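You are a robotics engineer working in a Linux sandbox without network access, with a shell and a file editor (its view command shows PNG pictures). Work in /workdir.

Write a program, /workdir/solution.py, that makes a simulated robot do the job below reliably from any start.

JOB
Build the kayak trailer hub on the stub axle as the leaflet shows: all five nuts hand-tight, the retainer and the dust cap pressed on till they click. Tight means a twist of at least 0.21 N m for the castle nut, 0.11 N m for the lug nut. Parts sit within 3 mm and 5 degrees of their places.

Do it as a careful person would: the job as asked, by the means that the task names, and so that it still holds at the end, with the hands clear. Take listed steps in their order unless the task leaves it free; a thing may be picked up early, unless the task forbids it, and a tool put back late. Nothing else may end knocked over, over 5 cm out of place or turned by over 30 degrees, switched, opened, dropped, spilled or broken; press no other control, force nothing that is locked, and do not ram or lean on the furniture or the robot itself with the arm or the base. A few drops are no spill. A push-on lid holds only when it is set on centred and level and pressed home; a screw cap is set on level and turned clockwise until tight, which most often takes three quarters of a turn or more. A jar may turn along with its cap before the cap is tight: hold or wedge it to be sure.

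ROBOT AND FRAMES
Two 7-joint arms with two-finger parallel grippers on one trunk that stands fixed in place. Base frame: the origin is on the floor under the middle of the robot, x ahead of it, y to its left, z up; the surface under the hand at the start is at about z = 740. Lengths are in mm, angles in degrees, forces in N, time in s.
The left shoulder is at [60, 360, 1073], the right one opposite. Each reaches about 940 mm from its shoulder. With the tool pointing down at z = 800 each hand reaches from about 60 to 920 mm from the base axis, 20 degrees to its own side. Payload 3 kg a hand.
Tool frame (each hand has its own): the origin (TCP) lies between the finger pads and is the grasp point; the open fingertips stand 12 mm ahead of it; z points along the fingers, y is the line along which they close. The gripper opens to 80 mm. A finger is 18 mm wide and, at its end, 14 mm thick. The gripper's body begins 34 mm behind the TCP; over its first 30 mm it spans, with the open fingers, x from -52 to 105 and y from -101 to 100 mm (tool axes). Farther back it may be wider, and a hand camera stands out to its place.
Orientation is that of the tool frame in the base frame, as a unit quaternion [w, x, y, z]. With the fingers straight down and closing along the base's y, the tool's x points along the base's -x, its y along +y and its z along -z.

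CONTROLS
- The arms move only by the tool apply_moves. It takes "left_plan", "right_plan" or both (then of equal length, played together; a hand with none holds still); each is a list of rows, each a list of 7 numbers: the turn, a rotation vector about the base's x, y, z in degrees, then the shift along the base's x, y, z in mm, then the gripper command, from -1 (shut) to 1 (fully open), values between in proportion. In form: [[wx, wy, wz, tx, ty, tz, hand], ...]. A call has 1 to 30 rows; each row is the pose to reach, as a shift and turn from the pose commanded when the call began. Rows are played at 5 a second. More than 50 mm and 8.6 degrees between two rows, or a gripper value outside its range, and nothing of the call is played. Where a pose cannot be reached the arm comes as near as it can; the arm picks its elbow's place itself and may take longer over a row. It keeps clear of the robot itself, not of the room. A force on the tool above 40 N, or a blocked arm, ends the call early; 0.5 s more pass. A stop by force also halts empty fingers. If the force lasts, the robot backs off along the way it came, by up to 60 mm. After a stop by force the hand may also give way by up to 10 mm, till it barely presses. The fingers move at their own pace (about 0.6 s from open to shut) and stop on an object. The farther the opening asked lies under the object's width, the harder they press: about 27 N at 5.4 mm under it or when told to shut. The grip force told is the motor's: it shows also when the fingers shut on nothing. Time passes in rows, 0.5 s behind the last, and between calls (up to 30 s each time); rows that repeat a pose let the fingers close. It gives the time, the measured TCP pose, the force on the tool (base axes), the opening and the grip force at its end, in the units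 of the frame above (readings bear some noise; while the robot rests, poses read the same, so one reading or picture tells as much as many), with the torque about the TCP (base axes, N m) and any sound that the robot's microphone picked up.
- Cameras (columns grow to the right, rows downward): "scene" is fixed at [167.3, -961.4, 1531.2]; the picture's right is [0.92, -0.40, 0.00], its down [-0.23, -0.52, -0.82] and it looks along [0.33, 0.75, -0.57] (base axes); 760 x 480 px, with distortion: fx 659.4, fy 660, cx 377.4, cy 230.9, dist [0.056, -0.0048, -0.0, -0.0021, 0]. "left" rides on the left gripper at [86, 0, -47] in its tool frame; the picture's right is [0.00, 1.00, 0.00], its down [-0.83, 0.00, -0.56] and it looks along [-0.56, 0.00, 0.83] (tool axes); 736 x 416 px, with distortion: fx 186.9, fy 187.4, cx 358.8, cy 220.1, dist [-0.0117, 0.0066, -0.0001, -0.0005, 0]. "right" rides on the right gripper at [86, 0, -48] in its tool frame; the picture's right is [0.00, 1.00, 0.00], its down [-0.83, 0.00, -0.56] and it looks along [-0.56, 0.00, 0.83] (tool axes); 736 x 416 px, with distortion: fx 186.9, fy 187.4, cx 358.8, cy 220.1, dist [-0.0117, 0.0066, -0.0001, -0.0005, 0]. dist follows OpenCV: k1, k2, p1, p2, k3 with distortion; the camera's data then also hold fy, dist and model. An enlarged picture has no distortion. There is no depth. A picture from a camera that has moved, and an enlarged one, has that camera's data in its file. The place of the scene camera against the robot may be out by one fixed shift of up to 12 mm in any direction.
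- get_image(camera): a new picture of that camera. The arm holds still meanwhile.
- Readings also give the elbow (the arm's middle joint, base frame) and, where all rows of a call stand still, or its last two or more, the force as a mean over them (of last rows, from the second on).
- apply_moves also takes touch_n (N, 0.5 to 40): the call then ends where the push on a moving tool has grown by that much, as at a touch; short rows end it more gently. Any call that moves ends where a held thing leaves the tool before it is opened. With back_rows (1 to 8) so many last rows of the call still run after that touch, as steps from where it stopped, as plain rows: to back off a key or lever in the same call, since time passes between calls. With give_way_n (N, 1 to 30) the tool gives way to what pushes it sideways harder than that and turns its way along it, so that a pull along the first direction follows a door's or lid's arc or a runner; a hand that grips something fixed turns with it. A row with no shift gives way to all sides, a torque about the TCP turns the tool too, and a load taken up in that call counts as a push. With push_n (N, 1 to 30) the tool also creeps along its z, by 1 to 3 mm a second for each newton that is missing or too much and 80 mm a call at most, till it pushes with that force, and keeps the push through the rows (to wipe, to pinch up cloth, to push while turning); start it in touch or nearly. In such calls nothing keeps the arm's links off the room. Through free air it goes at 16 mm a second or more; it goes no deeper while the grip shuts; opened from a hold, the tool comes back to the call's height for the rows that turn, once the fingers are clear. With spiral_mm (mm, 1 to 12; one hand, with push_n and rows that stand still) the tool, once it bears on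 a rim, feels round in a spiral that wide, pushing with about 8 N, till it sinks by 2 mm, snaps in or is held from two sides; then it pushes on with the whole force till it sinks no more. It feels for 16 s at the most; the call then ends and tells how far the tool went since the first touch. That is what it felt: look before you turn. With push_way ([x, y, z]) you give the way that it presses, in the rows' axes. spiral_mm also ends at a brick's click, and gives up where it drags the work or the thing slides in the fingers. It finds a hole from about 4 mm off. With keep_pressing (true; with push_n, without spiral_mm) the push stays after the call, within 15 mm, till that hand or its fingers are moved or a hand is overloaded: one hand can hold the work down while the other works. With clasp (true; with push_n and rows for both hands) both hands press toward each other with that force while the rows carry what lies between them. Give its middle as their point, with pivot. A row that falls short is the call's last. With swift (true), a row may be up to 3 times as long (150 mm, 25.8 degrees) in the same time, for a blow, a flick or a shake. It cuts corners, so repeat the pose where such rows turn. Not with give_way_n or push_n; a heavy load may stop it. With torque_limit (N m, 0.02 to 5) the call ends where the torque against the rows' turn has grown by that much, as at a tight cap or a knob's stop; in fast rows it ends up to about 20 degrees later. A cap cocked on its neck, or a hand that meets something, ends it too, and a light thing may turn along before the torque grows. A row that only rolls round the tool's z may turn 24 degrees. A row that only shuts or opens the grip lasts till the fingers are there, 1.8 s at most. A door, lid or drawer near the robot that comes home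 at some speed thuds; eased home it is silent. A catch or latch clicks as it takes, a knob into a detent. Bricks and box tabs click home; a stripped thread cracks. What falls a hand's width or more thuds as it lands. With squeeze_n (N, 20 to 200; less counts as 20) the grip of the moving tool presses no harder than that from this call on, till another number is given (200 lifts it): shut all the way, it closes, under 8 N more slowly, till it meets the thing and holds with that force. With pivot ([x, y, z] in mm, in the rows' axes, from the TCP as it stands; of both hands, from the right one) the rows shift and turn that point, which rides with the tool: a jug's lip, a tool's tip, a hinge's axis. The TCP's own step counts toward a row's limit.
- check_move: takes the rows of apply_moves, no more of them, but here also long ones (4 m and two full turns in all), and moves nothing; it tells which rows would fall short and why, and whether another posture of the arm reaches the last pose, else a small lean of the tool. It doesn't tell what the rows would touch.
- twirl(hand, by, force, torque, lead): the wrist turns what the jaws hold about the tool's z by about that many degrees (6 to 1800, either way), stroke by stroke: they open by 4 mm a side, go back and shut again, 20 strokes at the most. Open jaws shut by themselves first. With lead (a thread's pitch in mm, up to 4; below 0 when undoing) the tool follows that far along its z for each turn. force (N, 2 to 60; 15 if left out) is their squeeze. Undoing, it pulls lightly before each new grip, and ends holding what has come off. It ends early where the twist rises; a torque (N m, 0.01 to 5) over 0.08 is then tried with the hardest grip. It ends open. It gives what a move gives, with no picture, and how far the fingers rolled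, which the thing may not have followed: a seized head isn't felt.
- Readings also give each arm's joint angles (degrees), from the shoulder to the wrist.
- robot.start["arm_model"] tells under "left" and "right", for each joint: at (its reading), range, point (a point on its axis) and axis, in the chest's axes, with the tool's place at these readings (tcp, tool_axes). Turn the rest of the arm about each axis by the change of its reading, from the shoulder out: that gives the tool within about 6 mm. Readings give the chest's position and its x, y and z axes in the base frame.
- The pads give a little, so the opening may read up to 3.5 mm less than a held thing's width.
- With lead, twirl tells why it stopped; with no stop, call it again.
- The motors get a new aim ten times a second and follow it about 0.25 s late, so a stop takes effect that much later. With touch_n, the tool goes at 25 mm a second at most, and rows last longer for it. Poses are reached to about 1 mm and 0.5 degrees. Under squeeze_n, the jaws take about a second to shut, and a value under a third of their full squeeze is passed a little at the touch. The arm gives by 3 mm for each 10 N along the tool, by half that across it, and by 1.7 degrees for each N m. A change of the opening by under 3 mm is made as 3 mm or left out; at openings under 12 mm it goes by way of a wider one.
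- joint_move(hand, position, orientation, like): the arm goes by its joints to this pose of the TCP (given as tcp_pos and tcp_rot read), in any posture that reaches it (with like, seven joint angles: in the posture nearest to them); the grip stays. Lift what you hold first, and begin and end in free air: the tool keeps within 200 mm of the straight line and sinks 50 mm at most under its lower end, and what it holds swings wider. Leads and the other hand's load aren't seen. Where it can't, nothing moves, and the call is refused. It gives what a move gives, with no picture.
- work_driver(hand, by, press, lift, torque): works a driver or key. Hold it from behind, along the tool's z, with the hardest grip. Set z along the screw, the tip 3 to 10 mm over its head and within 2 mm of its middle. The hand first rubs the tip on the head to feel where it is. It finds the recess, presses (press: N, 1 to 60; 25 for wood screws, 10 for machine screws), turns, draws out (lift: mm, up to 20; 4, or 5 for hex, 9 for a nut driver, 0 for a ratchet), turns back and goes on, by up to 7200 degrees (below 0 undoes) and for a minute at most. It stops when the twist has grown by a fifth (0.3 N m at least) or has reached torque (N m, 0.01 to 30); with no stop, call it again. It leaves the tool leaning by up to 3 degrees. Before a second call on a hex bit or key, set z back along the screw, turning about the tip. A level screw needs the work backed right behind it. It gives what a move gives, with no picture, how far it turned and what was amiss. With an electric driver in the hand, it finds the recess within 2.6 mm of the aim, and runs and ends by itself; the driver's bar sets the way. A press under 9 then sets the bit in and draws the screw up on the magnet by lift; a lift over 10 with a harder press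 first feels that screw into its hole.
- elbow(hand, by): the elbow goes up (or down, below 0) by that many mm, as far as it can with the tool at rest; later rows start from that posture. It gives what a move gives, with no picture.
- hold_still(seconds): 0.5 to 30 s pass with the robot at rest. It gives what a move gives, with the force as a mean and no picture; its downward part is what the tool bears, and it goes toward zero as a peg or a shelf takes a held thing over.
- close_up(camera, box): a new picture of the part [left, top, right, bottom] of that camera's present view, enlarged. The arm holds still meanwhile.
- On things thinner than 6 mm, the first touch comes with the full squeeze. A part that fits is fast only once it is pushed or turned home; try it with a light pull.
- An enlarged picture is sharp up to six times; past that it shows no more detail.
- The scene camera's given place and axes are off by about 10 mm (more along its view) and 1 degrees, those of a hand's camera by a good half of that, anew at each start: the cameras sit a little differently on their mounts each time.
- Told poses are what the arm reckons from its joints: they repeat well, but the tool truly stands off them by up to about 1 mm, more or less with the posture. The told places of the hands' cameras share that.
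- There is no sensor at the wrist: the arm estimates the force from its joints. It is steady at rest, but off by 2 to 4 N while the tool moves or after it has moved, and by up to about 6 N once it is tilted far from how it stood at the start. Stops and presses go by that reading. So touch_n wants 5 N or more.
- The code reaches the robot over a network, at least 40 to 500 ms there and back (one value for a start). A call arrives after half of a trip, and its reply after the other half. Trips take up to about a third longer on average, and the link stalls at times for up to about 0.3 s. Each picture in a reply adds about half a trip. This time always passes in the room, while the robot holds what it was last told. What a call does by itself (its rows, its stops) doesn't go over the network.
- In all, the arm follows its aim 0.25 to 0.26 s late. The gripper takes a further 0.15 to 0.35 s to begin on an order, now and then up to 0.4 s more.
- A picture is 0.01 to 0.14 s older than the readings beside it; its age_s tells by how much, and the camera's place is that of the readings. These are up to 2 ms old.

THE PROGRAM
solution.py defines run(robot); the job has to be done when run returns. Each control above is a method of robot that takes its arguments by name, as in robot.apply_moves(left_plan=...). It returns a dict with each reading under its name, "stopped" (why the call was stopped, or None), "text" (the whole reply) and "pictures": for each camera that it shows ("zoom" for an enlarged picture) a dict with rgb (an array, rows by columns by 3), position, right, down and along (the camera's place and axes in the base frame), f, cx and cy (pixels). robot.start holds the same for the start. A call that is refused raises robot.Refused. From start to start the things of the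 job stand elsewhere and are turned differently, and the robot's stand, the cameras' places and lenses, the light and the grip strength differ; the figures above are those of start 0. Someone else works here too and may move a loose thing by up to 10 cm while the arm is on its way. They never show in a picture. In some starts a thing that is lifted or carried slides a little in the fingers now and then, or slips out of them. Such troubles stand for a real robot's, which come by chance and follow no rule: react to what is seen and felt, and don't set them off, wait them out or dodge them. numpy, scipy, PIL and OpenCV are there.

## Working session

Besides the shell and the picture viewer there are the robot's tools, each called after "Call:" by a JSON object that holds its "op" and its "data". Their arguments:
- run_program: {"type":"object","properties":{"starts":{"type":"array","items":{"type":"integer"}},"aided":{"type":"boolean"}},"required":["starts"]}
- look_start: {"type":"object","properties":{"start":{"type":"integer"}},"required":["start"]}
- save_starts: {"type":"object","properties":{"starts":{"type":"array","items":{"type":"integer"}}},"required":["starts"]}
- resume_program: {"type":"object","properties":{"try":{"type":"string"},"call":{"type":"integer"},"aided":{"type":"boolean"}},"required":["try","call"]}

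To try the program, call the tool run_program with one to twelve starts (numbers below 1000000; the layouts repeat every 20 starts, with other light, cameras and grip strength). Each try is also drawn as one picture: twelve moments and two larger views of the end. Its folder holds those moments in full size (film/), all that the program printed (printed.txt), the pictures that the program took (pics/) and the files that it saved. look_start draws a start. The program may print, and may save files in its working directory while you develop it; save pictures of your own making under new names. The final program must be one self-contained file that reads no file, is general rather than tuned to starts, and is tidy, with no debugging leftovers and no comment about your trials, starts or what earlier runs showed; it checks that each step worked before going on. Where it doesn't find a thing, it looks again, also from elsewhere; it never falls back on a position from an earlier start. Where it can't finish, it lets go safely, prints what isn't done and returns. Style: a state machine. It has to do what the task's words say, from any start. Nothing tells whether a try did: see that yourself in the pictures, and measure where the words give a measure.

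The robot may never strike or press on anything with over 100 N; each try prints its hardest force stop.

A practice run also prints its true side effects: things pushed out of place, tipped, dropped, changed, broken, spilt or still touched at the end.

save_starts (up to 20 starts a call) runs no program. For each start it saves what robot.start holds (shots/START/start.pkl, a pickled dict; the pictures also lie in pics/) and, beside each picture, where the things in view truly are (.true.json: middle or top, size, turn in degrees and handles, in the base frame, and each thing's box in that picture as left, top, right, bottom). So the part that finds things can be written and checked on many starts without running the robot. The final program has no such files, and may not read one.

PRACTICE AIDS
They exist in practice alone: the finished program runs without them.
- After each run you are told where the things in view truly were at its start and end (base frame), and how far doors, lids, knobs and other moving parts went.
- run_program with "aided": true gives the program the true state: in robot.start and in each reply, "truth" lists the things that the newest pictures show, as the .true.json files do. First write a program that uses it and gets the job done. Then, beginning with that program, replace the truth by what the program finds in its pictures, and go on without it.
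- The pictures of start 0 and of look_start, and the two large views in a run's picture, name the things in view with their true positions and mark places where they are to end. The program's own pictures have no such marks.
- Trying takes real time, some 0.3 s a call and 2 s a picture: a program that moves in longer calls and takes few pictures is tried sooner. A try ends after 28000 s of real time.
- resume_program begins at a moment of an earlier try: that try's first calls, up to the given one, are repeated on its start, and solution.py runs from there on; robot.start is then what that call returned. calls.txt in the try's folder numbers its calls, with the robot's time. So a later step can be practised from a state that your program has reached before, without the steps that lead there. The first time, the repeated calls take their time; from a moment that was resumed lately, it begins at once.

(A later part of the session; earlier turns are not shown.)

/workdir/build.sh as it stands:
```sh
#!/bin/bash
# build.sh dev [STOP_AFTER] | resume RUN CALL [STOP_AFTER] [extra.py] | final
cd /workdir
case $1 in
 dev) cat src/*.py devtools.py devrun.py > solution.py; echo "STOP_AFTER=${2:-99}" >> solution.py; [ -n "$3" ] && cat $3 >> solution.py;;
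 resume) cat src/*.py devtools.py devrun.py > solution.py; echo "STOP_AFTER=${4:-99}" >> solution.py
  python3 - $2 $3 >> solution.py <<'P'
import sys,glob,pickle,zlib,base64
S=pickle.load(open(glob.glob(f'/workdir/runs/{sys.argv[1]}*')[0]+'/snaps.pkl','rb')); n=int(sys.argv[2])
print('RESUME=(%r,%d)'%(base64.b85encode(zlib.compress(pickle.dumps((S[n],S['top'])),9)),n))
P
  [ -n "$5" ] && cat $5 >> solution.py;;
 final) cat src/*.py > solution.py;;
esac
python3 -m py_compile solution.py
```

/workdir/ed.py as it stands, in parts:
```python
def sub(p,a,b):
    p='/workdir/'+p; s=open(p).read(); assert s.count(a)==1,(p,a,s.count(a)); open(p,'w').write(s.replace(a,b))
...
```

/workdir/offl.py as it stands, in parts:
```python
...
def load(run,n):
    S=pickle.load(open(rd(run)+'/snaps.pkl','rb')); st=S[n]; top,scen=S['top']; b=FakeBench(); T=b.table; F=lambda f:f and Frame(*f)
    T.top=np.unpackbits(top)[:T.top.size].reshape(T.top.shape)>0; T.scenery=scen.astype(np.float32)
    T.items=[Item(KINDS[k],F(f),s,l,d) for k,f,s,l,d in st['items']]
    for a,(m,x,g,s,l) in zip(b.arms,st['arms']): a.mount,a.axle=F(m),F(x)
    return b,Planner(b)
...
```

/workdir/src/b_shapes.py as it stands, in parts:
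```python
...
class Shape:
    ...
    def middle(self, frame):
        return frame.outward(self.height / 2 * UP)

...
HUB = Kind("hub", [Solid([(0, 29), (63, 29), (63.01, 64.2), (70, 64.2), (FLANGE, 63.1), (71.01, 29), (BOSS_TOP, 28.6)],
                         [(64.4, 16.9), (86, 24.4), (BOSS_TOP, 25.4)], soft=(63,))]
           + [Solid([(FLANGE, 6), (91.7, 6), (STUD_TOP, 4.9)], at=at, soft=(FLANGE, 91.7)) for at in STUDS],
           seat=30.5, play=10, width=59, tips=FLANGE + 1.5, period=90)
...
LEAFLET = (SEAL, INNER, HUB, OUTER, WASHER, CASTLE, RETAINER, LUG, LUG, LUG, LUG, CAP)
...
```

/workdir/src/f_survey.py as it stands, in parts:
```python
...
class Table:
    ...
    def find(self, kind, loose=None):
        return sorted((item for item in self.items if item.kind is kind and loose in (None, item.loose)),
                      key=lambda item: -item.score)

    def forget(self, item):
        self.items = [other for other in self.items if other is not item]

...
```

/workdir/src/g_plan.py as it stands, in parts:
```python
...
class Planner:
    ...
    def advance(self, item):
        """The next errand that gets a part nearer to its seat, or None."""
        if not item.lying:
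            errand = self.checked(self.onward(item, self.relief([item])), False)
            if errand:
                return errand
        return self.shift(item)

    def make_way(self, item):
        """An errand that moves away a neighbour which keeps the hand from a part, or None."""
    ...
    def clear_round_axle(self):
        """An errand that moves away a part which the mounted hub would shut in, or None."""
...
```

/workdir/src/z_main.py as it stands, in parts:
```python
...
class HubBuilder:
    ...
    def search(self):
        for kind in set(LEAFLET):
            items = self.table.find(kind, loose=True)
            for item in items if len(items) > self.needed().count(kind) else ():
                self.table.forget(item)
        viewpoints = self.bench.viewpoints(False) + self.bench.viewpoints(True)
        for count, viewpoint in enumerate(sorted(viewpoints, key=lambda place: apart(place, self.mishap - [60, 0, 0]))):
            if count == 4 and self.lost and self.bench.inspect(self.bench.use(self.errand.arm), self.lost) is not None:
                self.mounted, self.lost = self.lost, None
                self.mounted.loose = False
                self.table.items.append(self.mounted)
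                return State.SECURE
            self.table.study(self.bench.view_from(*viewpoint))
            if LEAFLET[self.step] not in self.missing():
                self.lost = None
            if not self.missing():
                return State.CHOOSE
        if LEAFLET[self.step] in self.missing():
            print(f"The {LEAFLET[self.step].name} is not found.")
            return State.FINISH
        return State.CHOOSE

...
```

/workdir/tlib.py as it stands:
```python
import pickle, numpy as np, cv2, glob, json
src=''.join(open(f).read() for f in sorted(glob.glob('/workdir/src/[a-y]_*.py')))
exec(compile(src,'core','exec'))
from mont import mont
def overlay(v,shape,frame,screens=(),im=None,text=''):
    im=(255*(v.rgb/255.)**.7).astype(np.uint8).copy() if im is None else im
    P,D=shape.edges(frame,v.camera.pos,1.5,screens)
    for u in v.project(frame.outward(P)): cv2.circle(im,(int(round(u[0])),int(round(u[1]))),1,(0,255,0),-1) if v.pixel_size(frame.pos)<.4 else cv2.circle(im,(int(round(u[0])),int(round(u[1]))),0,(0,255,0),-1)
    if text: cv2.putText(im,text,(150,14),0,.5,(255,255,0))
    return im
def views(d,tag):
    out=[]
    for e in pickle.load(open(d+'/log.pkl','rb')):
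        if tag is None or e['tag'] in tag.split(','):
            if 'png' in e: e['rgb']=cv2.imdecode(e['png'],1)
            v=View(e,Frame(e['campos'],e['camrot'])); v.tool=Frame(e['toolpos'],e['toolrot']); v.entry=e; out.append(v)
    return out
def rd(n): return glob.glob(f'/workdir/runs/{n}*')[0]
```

```bash
cd /workdir; cat src/f_survey.py src/g_plan.py; cat devrun.py offl.py
```

```text
# ---------------------------------------------------------------- finding things on the table

@dataclass
class Blob:
    place: np.ndarray
    radius: float
    redness: float
    blueness: float


class Plan:
    """A picture from above, redrawn as a map of what is bare table and what is not."""

    def __init__(self, view):
        self.eye = view.camera.pos
        pixels = view.project(GROUND)
        fingertips = view.project(view.tool.outward(np.array([9.0, 0.0, FINGERTIP + 4])))
        self.seen = view.shows(pixels) & (pixels[..., 1] < fingertips[1])
        rgb = cv2.medianBlur(view.sample(cv2.GaussianBlur(view.rgb, (0, 0), 1), pixels), 3)
        red, green, blue = np.moveaxis(np.log(rgb + np.float32(12)), -1, 0)
        light, warmth, green_cast = (red + green + blue) / 3, red - blue, green - (red + blue) / 2
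        wood = self.seen & (warmth > np.percentile(warmth[self.seen], 75) - 0.14)
        warmth_off, green_off = warmth - np.median(warmth[wood]), green_cast - np.median(green_cast[wood])
        odd = np.hypot(warmth_off / np.median(warmth[wood]), green_off / 0.3)
        plain = (self.seen & (odd < 0.45)).astype(np.float32)
        usual = ((cv2.GaussianBlur(light * plain, (0, 0), 10) + 0.01 * np.median(light[wood]))
                 / (cv2.GaussianBlur(plain, (0, 0), 10) + 0.01))
        clutter = (self.seen & ((odd > 0.5) | (np.abs(light - usual) > 0.3))).astype(np.uint8)
        clutter = ndimage.binary_fill_holes(cv2.morphologyEx(clutter, cv2.MORPH_CLOSE, disc(4)))
        self.clutter = cv2.morphologyEx(clutter.astype(np.uint8), cv2.MORPH_OPEN, disc(4))
        self.bare = self.seen & (self.clutter == 0)
        self.redness, self.blueness = warmth_off / 2 - green_off, -warmth_off

    def slide(self, points, height):
        """Move points along the lines of sight till they are at a height."""
        return self.eye + (points - self.eye) * (self.eye[2] - height) / (self.eye[2] - points[..., 2:])

    def silhouette(self, shape, frame):
        return np.any([footprint(self.slide(frame.outward(solid.skin()), GROUND[0, 0, 2])) for solid in shape.solids], 0)

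    def explain(self, shape, frame):
        self.clutter[cv2.dilate(self.silhouette(shape, frame).astype(np.uint8), disc(6)) > 0] = 0

    def blobs(self):
        """Whole, free-standing patches of clutter, the widest first; explained ones drop out."""
        depth = cv2.distanceTransform(self.clutter, cv2.DIST_L2, 5) * CELL
        around = ring(0, 1, np.linspace(0, 2 * np.pi, 36, endpoint=False))
        while depth.max() > 6:
            cell = np.unravel_index(depth.argmax(), depth.shape)
            place, radius = GROUND[cell], float(depth[cell])
            distance = np.linalg.norm(GROUND - place, axis=-1)
            whole = self.seen[cells_of(place + (radius + 10) * around)].all()
            alone = self.clutter[cells_of(place + (1.4 * radius + 14) * around)].mean() < 0.5
            if self.clutter[cell] and whole and alone and radius < 95 and apart(place, self.eye) < 270:
                patch = distance < radius
                yield Blob(place, radius, np.percentile(self.redness[patch], 80), np.percentile(self.blueness[patch], 70))
            depth[distance < 1.4 * radius + 9] = 0


@dataclass(eq=False)
class Item:
    """A thing that has been found. `stud` is where a lug nut sits on the hub, and
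    `hemmed` tells that its neighbours have kept the hand from it."""
    kind: Kind
    frame: Frame
    score: float = 1.0
    loose: bool = True
    stud: int = None
    hemmed: bool = False

    @property
    def middle(self):
        return self.kind.middle(self.frame)

    @property
    def lying(self):
        return 45 < self.frame.tilt < 135


# How things rest on the table: kind, tilt, height of the underside, height of the outline, its radius from, to.
STANCES = ((SEAL, 0, 0, 4, 20, 36), (INNER, 0, 0, 7, 10, 36), (OUTER, 0, 0, 10, 10, 36), (WASHER, 0, STAND_TOP, 12, 9, 42),
           (WASHER, 0, 0, 3, 9, 30), (CASTLE, 0, 0, 8, 10, 26), (RETAINER, 0, 0, 6, 16, 32), (LUG, 90, 0, 9, 0, 24),
           (LUG, 0, 0, 15, 0, 24), (CAP, 0, 0, 17, 18, 40), (HUB, 0, 0, 70, 62, 95), (AXLE, 0, 0, 6, 42, 66))


def dome_right(view, frame):
    """A lying lug nut mirrors the table, so its outline hardly tells its ends apart; the gleam of its dome does."""
    def gleam(lug):
        crown = lattice((1, 3, 0), 1.0) @ turn("z", bearing_of(lug.axis)).T + lug.outward(26.5 * UP) + 8.2 * UP
        red, _, blue = view.sample(view.image, view.project(crown)[None])[0].mean(0)
        return 2 * blue - red

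    return max((frame, frame @ Frame(24 * UP, turn("x", 180))), key=gleam)


def resting_fit(view, kind, guesses, span, tries=3):
    """The best placement of a part that rests in the way of the guesses, within a span of them."""
    match = fit(view, kind, guesses, (span, span, 0), [5, 5, 1, 0.1, 0.1, 10 if kind.period else 0.01], tries=tries)
    eye, (place, rot) = view.camera.pos, (match.frame.pos, match.frame.rot)
    match.frame = Frame(eye + (place - eye) * (eye[2] - guesses[0].pos[2]) / (eye[2] - place[2]), rot)
    if kind is LUG and 45 < match.frame.tilt < 135:
        match.frame = dome_right(view, match.frame)
    return match


def identify(view, plan, blob):
    """The thing that explains a blob best, or None."""
    found = []
    for kind, tilt, floor, crest, least, most in STANCES:
        wrong_colour = (kind is RETAINER) != (blob.blueness > 0.6) or (kind is SEAL and blob.redness < 0.15)
        if least < blob.radius <= most and not wrong_colour:
            place, span = plan.slide(blob.place, TABLE + crest), 18 if most > 40 else 12
            guesses = [kind.resting(place, tilt, yaw, TABLE + floor)
                       for yaw in np.arange(0, 360 if tilt == 90 else kind.period or 1, 15)]
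            match = resting_fit(view, kind, guesses, span, tries=4)
            filled = 1 - plan.bare[plan.silhouette(kind, match.frame)].mean()
            if match.score > (0.4 if least > 40 else 0.55) and filled > 0.7:
                found.append(Item(kind, match.frame, match.score, loose=kind is not AXLE))
    return max(found, key=lambda item: item.score, default=None)


class Table:
    """What is known of the table: the things on it, its free top and the scenery behind."""

    def __init__(self):
        self.items, self.plans = [], []
        self.top = np.zeros(GROUND.shape[:2], bool)
        self.scenery = np.zeros(GROUND.shape[:2], np.float32)

    def find(self, kind, loose=None):
        return sorted((item for item in self.items if item.kind is kind and loose in (None, item.loose)),
                      key=lambda item: -item.score)

    def forget(self, item):
        self.items = [other for other in self.items if other is not item]

    def study(self, arm):
        """Take in what a hand camera sees from high above."""
        plan = Plan(arm.look((arm.tool() @ arm.mount).outward(np.array([0.0, -76.0, 300.0])), 216))
        self.plans.append(plan)
        for item in self.items:
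            if item.loose and plan.bare[plan.silhouette(item.kind, item.frame)].mean() > 0.85:
                self.forget(item)
            elif item.kind is not STAND or self.find(WASHER):
                plan.explain(item.kind, item.frame)
        for blob in plan.blobs():
            item = identify(arm.look(blob.place, max(42, 1.6 * blob.radius)), plan, blob)
            if item and all(apart(item.middle, other.middle) > 18 for other in self.items if other.kind is not STAND):
                self.items.append(item)
                plan.explain(item.kind, item.frame)
                if item.kind is WASHER and item.frame.pos[2] > TABLE + STAND_TOP / 2:
                    self.items = [other for other in self.items if other.kind is not STAND]
                    self.items.append(Item(STAND, upright(item.middle, TABLE), loose=False))
                    plan.explain(STAND, self.items[-1].frame)

    def chart(self):
        """Map the free top, and the leaflet and what else stands behind the work, from the views so far."""
        for plan in self.plans:
            for item in self.items:
                plan.explain(item.kind, item.frame)
        clutter, bare = sum(plan.clutter for plan in self.plans), sum(plan.bare.astype(int) for plan in self.plans)
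        seen = np.any([plan.seen for plan in self.plans], 0)
        other = cv2.morphologyEx((~seen | (clutter > 0) & (clutter >= bare)).astype(np.uint8), cv2.MORPH_OPEN, disc(12))
        axle = self.find(AXLE)[0].frame.pos
        labels, _ = ndimage.label(other == 0)
        self.top = labels == labels[cells_of(axle)]
        x = GROUND[..., 0]
        foot = ndimage.minimum_filter1d(np.where(~self.top & (x > axle[0] + 80), x, x.max()).min(0), 15)
        self.scenery = np.clip(2.0 * (x - foot + 4), 0, 280).astype(np.float32)

    def relief(self, without=(), more=()):
        return Relief(self.scenery, [(item.kind, item.frame) for item in self.items if item not in without] + list(more))


# ---------------------------------------------------------------- planning how a part is handled

OPENING = 12.0
HOVER = 55.0
LEANS = (0, -10, 10, -20, 20, -30, 30, 45)
TIP_UP_LEAN, SET_UP_LEAN = 50.0, -33.0


@dataclass
class Errand:
    """An arm, its grasp on a part and, unless the part goes straight onto the axle, where it is put down."""
    arm: Arm
    item: Item
    grasp: np.ndarray
    width: float
    cost: float
    put: np.ndarray = None


def hold_at(point, tips, ledge, yaw, lean):
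    """The pose with the pads beside a point, the fingertips at a height and their corners over a ledge."""
    pose = pose_at(point, yaw, lean)
    height = max(tips + FINGERTIP * np.cos(np.radians(lean)), ledge + tip_drop(lean))
    return at_height(shifted(pose, -6.0 * frame_of(pose).axis), height)


def onward_holds(item):
    """Holds that bring a part on: upright ones, or for a lying lug nut the one that tips it up."""
    if item.lying:
        point = item.frame.outward(20.4 * UP)
        return [(hold_at(point, TABLE + 9.3, TABLE, bearing_of(item.frame.axis), TIP_UP_LEAN), LUG_CORNERS)]
    return plain_holds(item, (0,), item.kind.tips)


def plain_holds(item, leans, tips):
    kind, floor = item.kind, item.kind.lowest(item.frame)
    if item.lying:
        yaws = bearing_of(item.frame.axis) + np.add.outer([0, 180], [0, 45, 60, 75, 90, 105, 120, 135]).ravel()
        ways = [(yaw, float(np.ptp(item.frame.outward(kind.skin) @ heading(yaw + 90)))) for yaw in yaws]
    else:
        ways = [(item.frame.yaw + 90 + yaw, kind.width) for yaw in np.arange(0, 360, kind.period or 15)]
    ledge = floor + HUB.tips if kind is HUB else TABLE + 0.8
    holds = [(hold_at(item.middle, floor + tips, ledge, yaw, lean), width) for yaw, width in ways for lean in leans]
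    return [(pose, width) for pose, width in holds
            if pose[2] - FINGERTIP * np.cos(np.radians(pose[4])) < floor + kind.height - 1.5]


def put_pose(kind, held, spot, yaw, lean):
    """The pose that has a held part just over the table at a spot."""
    part = frame_of(pose_at([0, 0, 0], yaw, lean)) @ held
    height = TABLE + 0.7 + max(-kind.lowest(part), tip_drop(lean))
    return pose_at([*(spot[:2] - kind.middle(part)[:2]), height], yaw, lean)


def laid_down(item, held, pose):
    """The item as it rests once it has been let go of at a pose."""
    part = Item(item.kind, frame_of(pose) @ held)
    tilt, yaw = (90, bearing_of(part.frame.axis)) if part.lying else (0, part.frame.yaw)
    return Item(item.kind, item.kind.resting(part.middle, tilt, yaw))


class Planner:
    def __init__(self, bench):
        self.bench, self.table, self.arms = bench, bench.table, bench.arms

    def relief(self, without, built=False):
        """The things in the way of the hand: now or, if `built`, also the hub with its nuts on the axle."""
        axle = self.table.find(AXLE)[0].frame
        hub = Frame(axle.pos + HUB.seat * UP, axle.rot)
        more = [(HUB, hub)] + [(LUG, upright(hub.outward(np.array([*at, 0])), TABLE + LUG.seat)) for at in STUDS]
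        return self.table.relief(without, more if built else ())

    def rate(self, item, holds, arms, relief, least=1):
        errands = []
        for pose, width in holds:
            grade = relief.grade(pose, width + OPENING)
            for arm in arms if grade >= least else ():
                grasp = arm.wound(pose)
                cost = arm.strain(grasp) + 1.5 * (3 - grade) + (abs(pose[4]) / 15 if pose[4] != TIP_UP_LEAN else 0)
                errands += [Errand(arm, item, grasp, width, cost + item.lying * (width - LUG_CORNERS) / 8)]
        return sorted((errand for errand in errands if np.isfinite(errand.cost)), key=lambda errand: errand.cost)

    def onward(self, item, relief, least=1):
        arms = self.arms if item.lying else [arm for arm in self.arms if arm.axle]
        return self.rate(item, onward_holds(item), arms, relief, least)

    def anyhow(self, item, relief, least=1):
        holds = plain_holds(item, LEANS, 2.0 if item.lying or item.kind is OUTER else item.kind.tips)
        return self.rate(item, holds, self.arms, relief, least)

    def free_spots(self, item, relief):
        """Places with room round them, as (cost, place), the best first."""
        free = cv2.distanceTransform((self.table.top & (relief.heights == 0)).astype(np.uint8), cv2.DIST_L2, 5) * CELL
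        from_tall = cv2.distanceTransform((relief.heights < 45).astype(np.uint8), cv2.DIST_L2, 5) * CELL
        aside = np.abs(GROUND[..., 1] - self.table.find(AXLE)[0].frame.pos[1])
        cost = (np.maximum(0, item.kind.radius + 55 - free) / 12 + np.maximum(0, 130 - from_tall) / 30
                + np.maximum(0, aside - 380) / 20 + np.linalg.norm(GROUND - item.middle, axis=-1) / 400)
        for other in self.table.items:
            if other.hemmed and other.loose and other is not item:
                free[np.linalg.norm(GROUND - other.middle, axis=-1) < item.kind.radius + 140] = 0
        cells = np.argwhere((free > item.kind.radius + 22)[::15, ::15]) * 15
        return sorted(((cost[tuple(cell)], GROUND[tuple(cell)]) for cell in cells), key=lambda spot: spot[0])[:120]

    def put_poses(self, arm, item, held, lean, width):
        """Poses at which to put a held part down so that it can be taken on from there, the best first."""
        now, later = self.relief([item]), self.relief([item], built=True)
        options = []
        for cost, spot in self.free_spots(item, later):
            for yaw in arm.azimuth(spot) + np.arange(0, 360, 45 if item.lying else 90):
                pose = arm.wound(put_pose(item.kind, held, spot, yaw, lean))
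                options.append((cost + arm.strain(pose), pose))
        rated = []
        for cost, pose in sorted(options, key=lambda option: option[0]):
            if np.isfinite(cost) and len(rated) < 25 and now.grade(pose, width + OPENING) >= 2:
                rated += [(cost + errand.cost, pose) for errand in self.onward(laid_down(item, held, pose), later, 2)[:1]]
        return [pose for _, pose in sorted(rated, key=lambda option: option[0])]

    def checked(self, errands, puts_down):
        """The first of the errands that its arm can really carry out, or None."""
        for errand in errands[:10]:
            arm, item, grasp = self.bench.use(errand.arm), errand.item, errand.grasp
            way = [raised(grasp, 100), grasp, raised(grasp, HOVER)]
            if not arm.can_follow(*way):
                arm.unreached.append(grasp)
                continue
            if not puts_down:
                return errand
            lean = SET_UP_LEAN if grasp[4] == TIP_UP_LEAN else grasp[4]
            for put in self.put_poses(arm, item, frame_of(grasp).inverse() @ item.frame, lean, errand.width)[:4]:
                if arm.can_follow(*way, raised(put, HOVER), put):
                    errand.put = put
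                    return errand
        return None

    def shift(self, item):
        """An errand that moves a part to a free spot, or None."""
        relief = self.relief([item])
        tip_ups = self.onward(item, relief) if item.lying else []
        return (self.checked([errand for errand in tip_ups if errand.cost < 3.5], True)
                or self.checked(self.anyhow(item, relief), True))

    def advance(self, item):
        """The next errand that gets a part nearer to its seat, or None."""
        if not item.lying:
            errand = self.checked(self.onward(item, self.relief([item])), False)
            if errand:
                return errand
        return self.shift(item)

    def make_way(self, item):
        """An errand that moves away a neighbour which keeps the hand from a part, or None."""
        item.hemmed = True
        for other in sorted(self.table.items, key=lambda other: apart(other.middle, item.middle)):
            near = other.loose and other is not item and apart(other.middle, item.middle) < other.kind.radius + 130
            errand = near and self.anyhow(item, self.relief([item, other])) and self.shift(other)
            if errand:
                return errand
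        return None

    def clear_round_axle(self):
        """An errand that moves away a part which the mounted hub would shut in, or None."""
        hubs = self.table.find(HUB)
        for item in self.table.items:
            near = item.loose and item not in hubs and apart(item.middle, self.table.find(AXLE)[0].middle) < 220
            if near and not self.anyhow(item, self.relief([item, *hubs], built=True), 2):
                errand = self.shift(item) or self.make_way(item)
                if errand:
                    return errand
        return None


class Counted:
    def __init__(s,r): s._r=r; s.n=0; s.truth=None; s.start=r.start; s.Refused=r.Refused
    def __getattr__(s,k):
        f=getattr(s._r,k)
        def g(*a,**kw):
            s.n+=1; r=f(*a,**kw)
            if r.get('truth'): s.truth=r['truth']
            return r
        return g
def true_near(robot,place,r=80):
    for t in robot.truth or []:
        if apart(t['centre'],place)<r: P('      TRUE',t['name'],t['centre'],'yaw',t['yaw'],'tilt',t['tilt'],t['foot_top_z'])
def true_all(b):
    if b.robot.truth is None: return
    b.robot.get_image(camera='scene'); k=LEAFLET[min(b.step,11)].name.split()[-1]
    P('      TRUE',[(t['centre'],t['tilt']) for t in b.robot.truth if k in t['name']])
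def spy(cls,name,after):
    f=getattr(cls,name)
    def g(self,*a,**k):
        r=f(self,*a,**k); after(self,r,*a); return r
    setattr(cls,name,g)
spy(Arm,'calibrate',lambda a,r:P('   calib',a.side,(a.mount.pos-a.told_mount.pos).round(2),'%.2f'%r))
spy(Arm,'play',lambda a,r,*_:(r or 'heard' in a.readings) and show(a,'play'))
spy(Arm,'untwist',lambda a,r:P('   untwist',a.side,a.reading('joint angles')))
spy(Arm,'can_follow',lambda a,r,*g:r or P('   cannot follow',a.side,[x.round() for x in g[1::2]]))
spy(Bench,'gauge',lambda b,r,a:P('   gauge',a.side,a.axle and a.axle.pos.round(2)))
spy(Bench,'in_hand',lambda b,r,a:P('   held',a.load.held.pos.round(2),np.degrees(a.load.held.axis[:2]).round(1),'gap',a.reading('finger_gap')))
def _ins(b,r,a,i):
    P('   inspect',i.kind.name,'high',r if r is None else round(r,2),'off',(i.frame.pos-b.seat_of(a,i).pos)[:2].round(2)); true_near(a.robot,i.middle,12)
spy(Bench,'inspect',_ins)
spy(Arm,'trim',lambda a,r,g:P('   trim',(pose_of(a.tool(),g[3])-g).round(2),a.reading('joint angles').round()))
spy(Arm,'play',lambda a,r,*_:sys._getframe(2).f_code.co_name=='tighten' and not r and show(a,'step'))
spy(Bench,'let_go',lambda b,r,a:show(a,'let go'))
def _state(name):
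    f=getattr(HubBuilder,name)
    def g(self):
        t0=time.process_time()
        if name!='choose': P(name.upper(),'call',self.robot.n,'t',max(a.readings['time_s'] for a in self.bench.arms),LEAFLET[min(self.step,11)].name)
        snap(self,name)
        try: r=f(self)
        except (Setback,self.robot.Refused) as e:
            P('   SETBACK',e); true_all(self); raise
        if name=='choose' and r is State.FETCH:
            e=self.errand; P('CHOOSE',e.item.kind.name,e.arm.side,e.grasp.round(),'cost %.1f'%e.cost,'put',None if e.put is None else e.put.round(),'cpu %.1f'%(time.process_time()-t0),e.arm.reading('joint angles').round())
        if name in('survey','search'):
            for i in self.table.items: P('   item',i.kind.name,i.middle.round(1),'tilt %.0f yaw %.0f score %.2f'%(i.frame.tilt,i.frame.yaw,i.score))
        if name=='secure' and self.step==STOP_AFTER: return State.END
        return r
    setattr(HubBuilder,name,g)
for _n in 'survey choose search fetch set_down mount secure recover finish'.split(): _state(_n)
KINDS={k.name:k for k in (*LEAFLET,AXLE,STAND)}
def _fr(f): return f and (f.pos,f.rot)
def snap(b,name):
    if name=='survey': return
    T=b.table; ix=lambda i: T.items.index(i) if i in T.items else None; e=b.errand
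    st=dict(state=name,step=b.step,items=[(i.kind.name,_fr(i.frame),i.score,i.loose,i.stud) for i in T.items],mounted=ix(b.mounted),
        arms=[(_fr(a.mount),_fr(a.axle),a.gap,a.sounds[:],a.load and (ix(a.load.item),_fr(a.load.held),a.load.width)) for a in b.bench.arms],
        errand=e and (b.bench.arms.index(e.arm),ix(e.item),e.grasp,e.width,e.cost,e.put))
    SNAPS[b.robot.n]=st
    if 'top' not in SNAPS: SNAPS['top']=(np.packbits(T.top),T.scenery.astype(np.uint16))
SNAPS={}
def restore(b,blob,n):
    import zlib,base64
    st,(top,scen)=pickle.loads(zlib.decompress(base64.b85decode(blob))); T=b.table; F=lambda f:f and Frame(*f)
    T.top=np.unpackbits(top)[:T.top.size].reshape(T.top.shape)>0; T.scenery=scen.astype(np.float32)
    T.items=[Item(KINDS[k],F(f),s,l,d) for k,f,s,l,d in st['items']]; it=lambda i:None if i is None else T.items[i]
    b.step=st['step']; b.mounted=it(st['mounted'])
    for a,(m,x,g,s,l) in zip(b.bench.arms,st['arms']): a.mount,a.axle,a.gap,a.sounds,a.load=F(m),F(x),g,s,l and Load(it(l[0]),F(l[1]),l[2])
    e=st['errand']
    if e and e[1] is not None: b.errand=Errand(b.bench.arms[e[0]],it(e[1]),*e[2:])
    b.robot.n+=n; first=State[st['state'].upper()]; sv=b.survey
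    def once(): b.survey=sv; return first
    b.survey=once
STOP_AFTER=99; RESUME=None; EXPERIMENT=None
def run(robot):
    np.set_printoptions(suppress=True,linewidth=200)
    b=HubBuilder(Counted(robot)); t0=time.time()
    if RESUME: restore(b,*RESUME)
    try: EXPERIMENT(b) if EXPERIMENT else b.run()
    except Exception: P(traceback.format_exc()); print(traceback.format_exc()[-600:])
    finally:
        save(); pickle.dump(SNAPS,open('snaps.pkl','wb')); print('step',b.step,'calls',b.robot.n,'real %.0f'%(time.time()-t0),'cpu %.0f'%time.process_time())
from tlib import *
KINDS={k.name:k for k in (*LEAFLET,AXLE,STAND)}
class FakeArm(Arm):
    def __init__(s,side):
        s.side=side; s.sign=1 if side=='left' else -1; s.shoulder=np.array([60.,s.sign*360.,1073.]); s.load=None; s.axle=None; s.gap=80; s.unreached=[]
    def can_follow(s,*g): return True
class FakeBench:
    def __init__(s): s.arms=[FakeArm('left'),FakeArm('right')]; s.table=Table()
    def use(s,a): return a
def load(run,n):
    S=pickle.load(open(rd(run)+'/snaps.pkl','rb')); st=S[n]; top,scen=S['top']; b=FakeBench(); T=b.table; F=lambda f:f and Frame(*f)
    T.top=np.unpackbits(top)[:T.top.size].reshape(T.top.shape)>0; T.scenery=scen.astype(np.float32)
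    T.items=[Item(KINDS[k],F(f),s,l,d) for k,f,s,l,d in st['items']]
    for a,(m,x,g,s,l) in zip(b.arms,st['arms']): a.mount,a.axle=F(m),F(x)
    return b,Planner(b)
np.set_printoptions(suppress=True,linewidth=200,precision=1)
```

```bash
cd /workdir; cat > t_.py <<'E'
from offl import *
import time
for run,n in (('036_start19',198),('036_start8',339)):
    S=pickle.load(open(rd(run)+'/snaps.pkl','rb')); print(run,n in S, S.get(n,{}).get('state'),S.get(n,{}).get('step'))
    b,p=load(run,n)
    for i in b.table.items: print('  ',i.kind.name,i.middle.round(),round(i.frame.tilt),i.loose)
    t=time.process_time()
    e=p.clear_round_axle() if LEAFLET[S[n]['step']] is HUB else None
    print('clear',e and (e.item.kind.name,e.item.middle,e.grasp,e.put))
    for item in b.table.find(LEAFLET[S[n]['step']],loose=True):
        e=p.advance(item) or p.make_way(item)
        print('adv',item.middle,e and (e.item.kind.name,e.item.middle,e.grasp,e.put))
    print(time.process_time()-t)
E
python3 t_.py
```

```text
036_start19 True fetch 2
   grease seal [650. 100. 780.] 9 False
   lug nut [586. -52. 750.] 90 True
   lug nut [553. 302. 750.] 90 True
   stub axle [650. 100. 809.] 0 False
   outer bearing [ 590. -115.  747.] 0 True
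   washer [763. -38. 759.] 0 True
   washer stand [763. -38. 752.] 0 False
   dust cap [ 712. -139.  756.] 0 True
   castle nut [771. 270. 747.] 0 True
   lug nut [608.  29. 750.] 90 True
   retainer [ 626. -207.  746.] 0 True
   lug nut [518. 461. 750.] 90 True
   inner bearing [649. 101. 791.] 1 False
   hub [764. 466. 786.] 0 True
clear ('lug nut', array([608.2,  29.4, 749.5]), array([608.1,  28.3, 754.2,  86.8, -10. ,   0. ]), array([500.6, -30.8, 754.9, 126.9, -10. ,   0. ]))
adv [764.3 466.5 786.5] ('hub', array([764.3, 466.5, 786.5]), array([764.3, 466.5, 824.5,  15.1,   0. ,   0. ]), None)
0.5764198309999999
036_start8 True fetch 2
   dust cap [ 344. -116.  756.] 0 True
   inner bearing [ 500. -200.  790.] 0 False
   lug nut [418. 205. 750.] 90 True
   hub [586.  -4. 786.] 0 True
   grease seal [ 500. -200.  778.] 0 False
   stub axle [ 500. -200.  809.] 0 False
   outer bearing [ 473. -345.  747.] 0 True
   lug nut [ 392. -368.  750.] 90 True
   lug nut [ 529. -480.  750.] 90 True
   washer [ 601. -377.  759.] 0 True
   washer stand [ 601. -377.  752.] 0 False
   retainer [ 608. -153.  746.] 0 True
   castle nut [ 601. -259.  747.] 0 True
   lug nut [ 514. -118.  750.] 90 True
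clear ('hub', array([586.1,  -4. , 786.5]), array([586.1,  -4. , 824.5,  15.2,   0. ,   0. ]), array([620. ,  60. , 825.2,  36.9,   0. ,   0. ]))
adv [586.1  -4.  786.5] ('hub', array([586.1,  -4. , 786.5]), array([586.1,  -4. , 824.5,  15.2,   0. ,   0. ]), None)
1.002400035
```

```bash
cd /workdir; cat ed.py | head -20; python3 - <<'E'
from ed import *
sub(M,"""                self.mounted.loose = False
                self.table.items.append(self.mounted)
""","""                self.mounted.loose = False
                self.table.forget(self.mounted)
                self.table.items.append(self.mounted)
""")
E
./build.sh dev
```

```text
def sub(p,a,b):
    p='/workdir/'+p; s=open(p).read(); assert s.count(a)==1,(p,a,s.count(a)); open(p,'w').write(s.replace(a,b))
def between(p,a,b,new):
    p='/workdir/'+p; s=open(p).read(); i=s.index(a); j=s.index(b,i) if b else len(s); open(p,'w').write(s[:i]+new+s[j:])
A,S,V,D,R,F,G,H,M=['src/%s.py'%n for n in 'a_head b_shapes c_vision d_arm e_room f_survey g_plan h_skills z_main'.split()]
```

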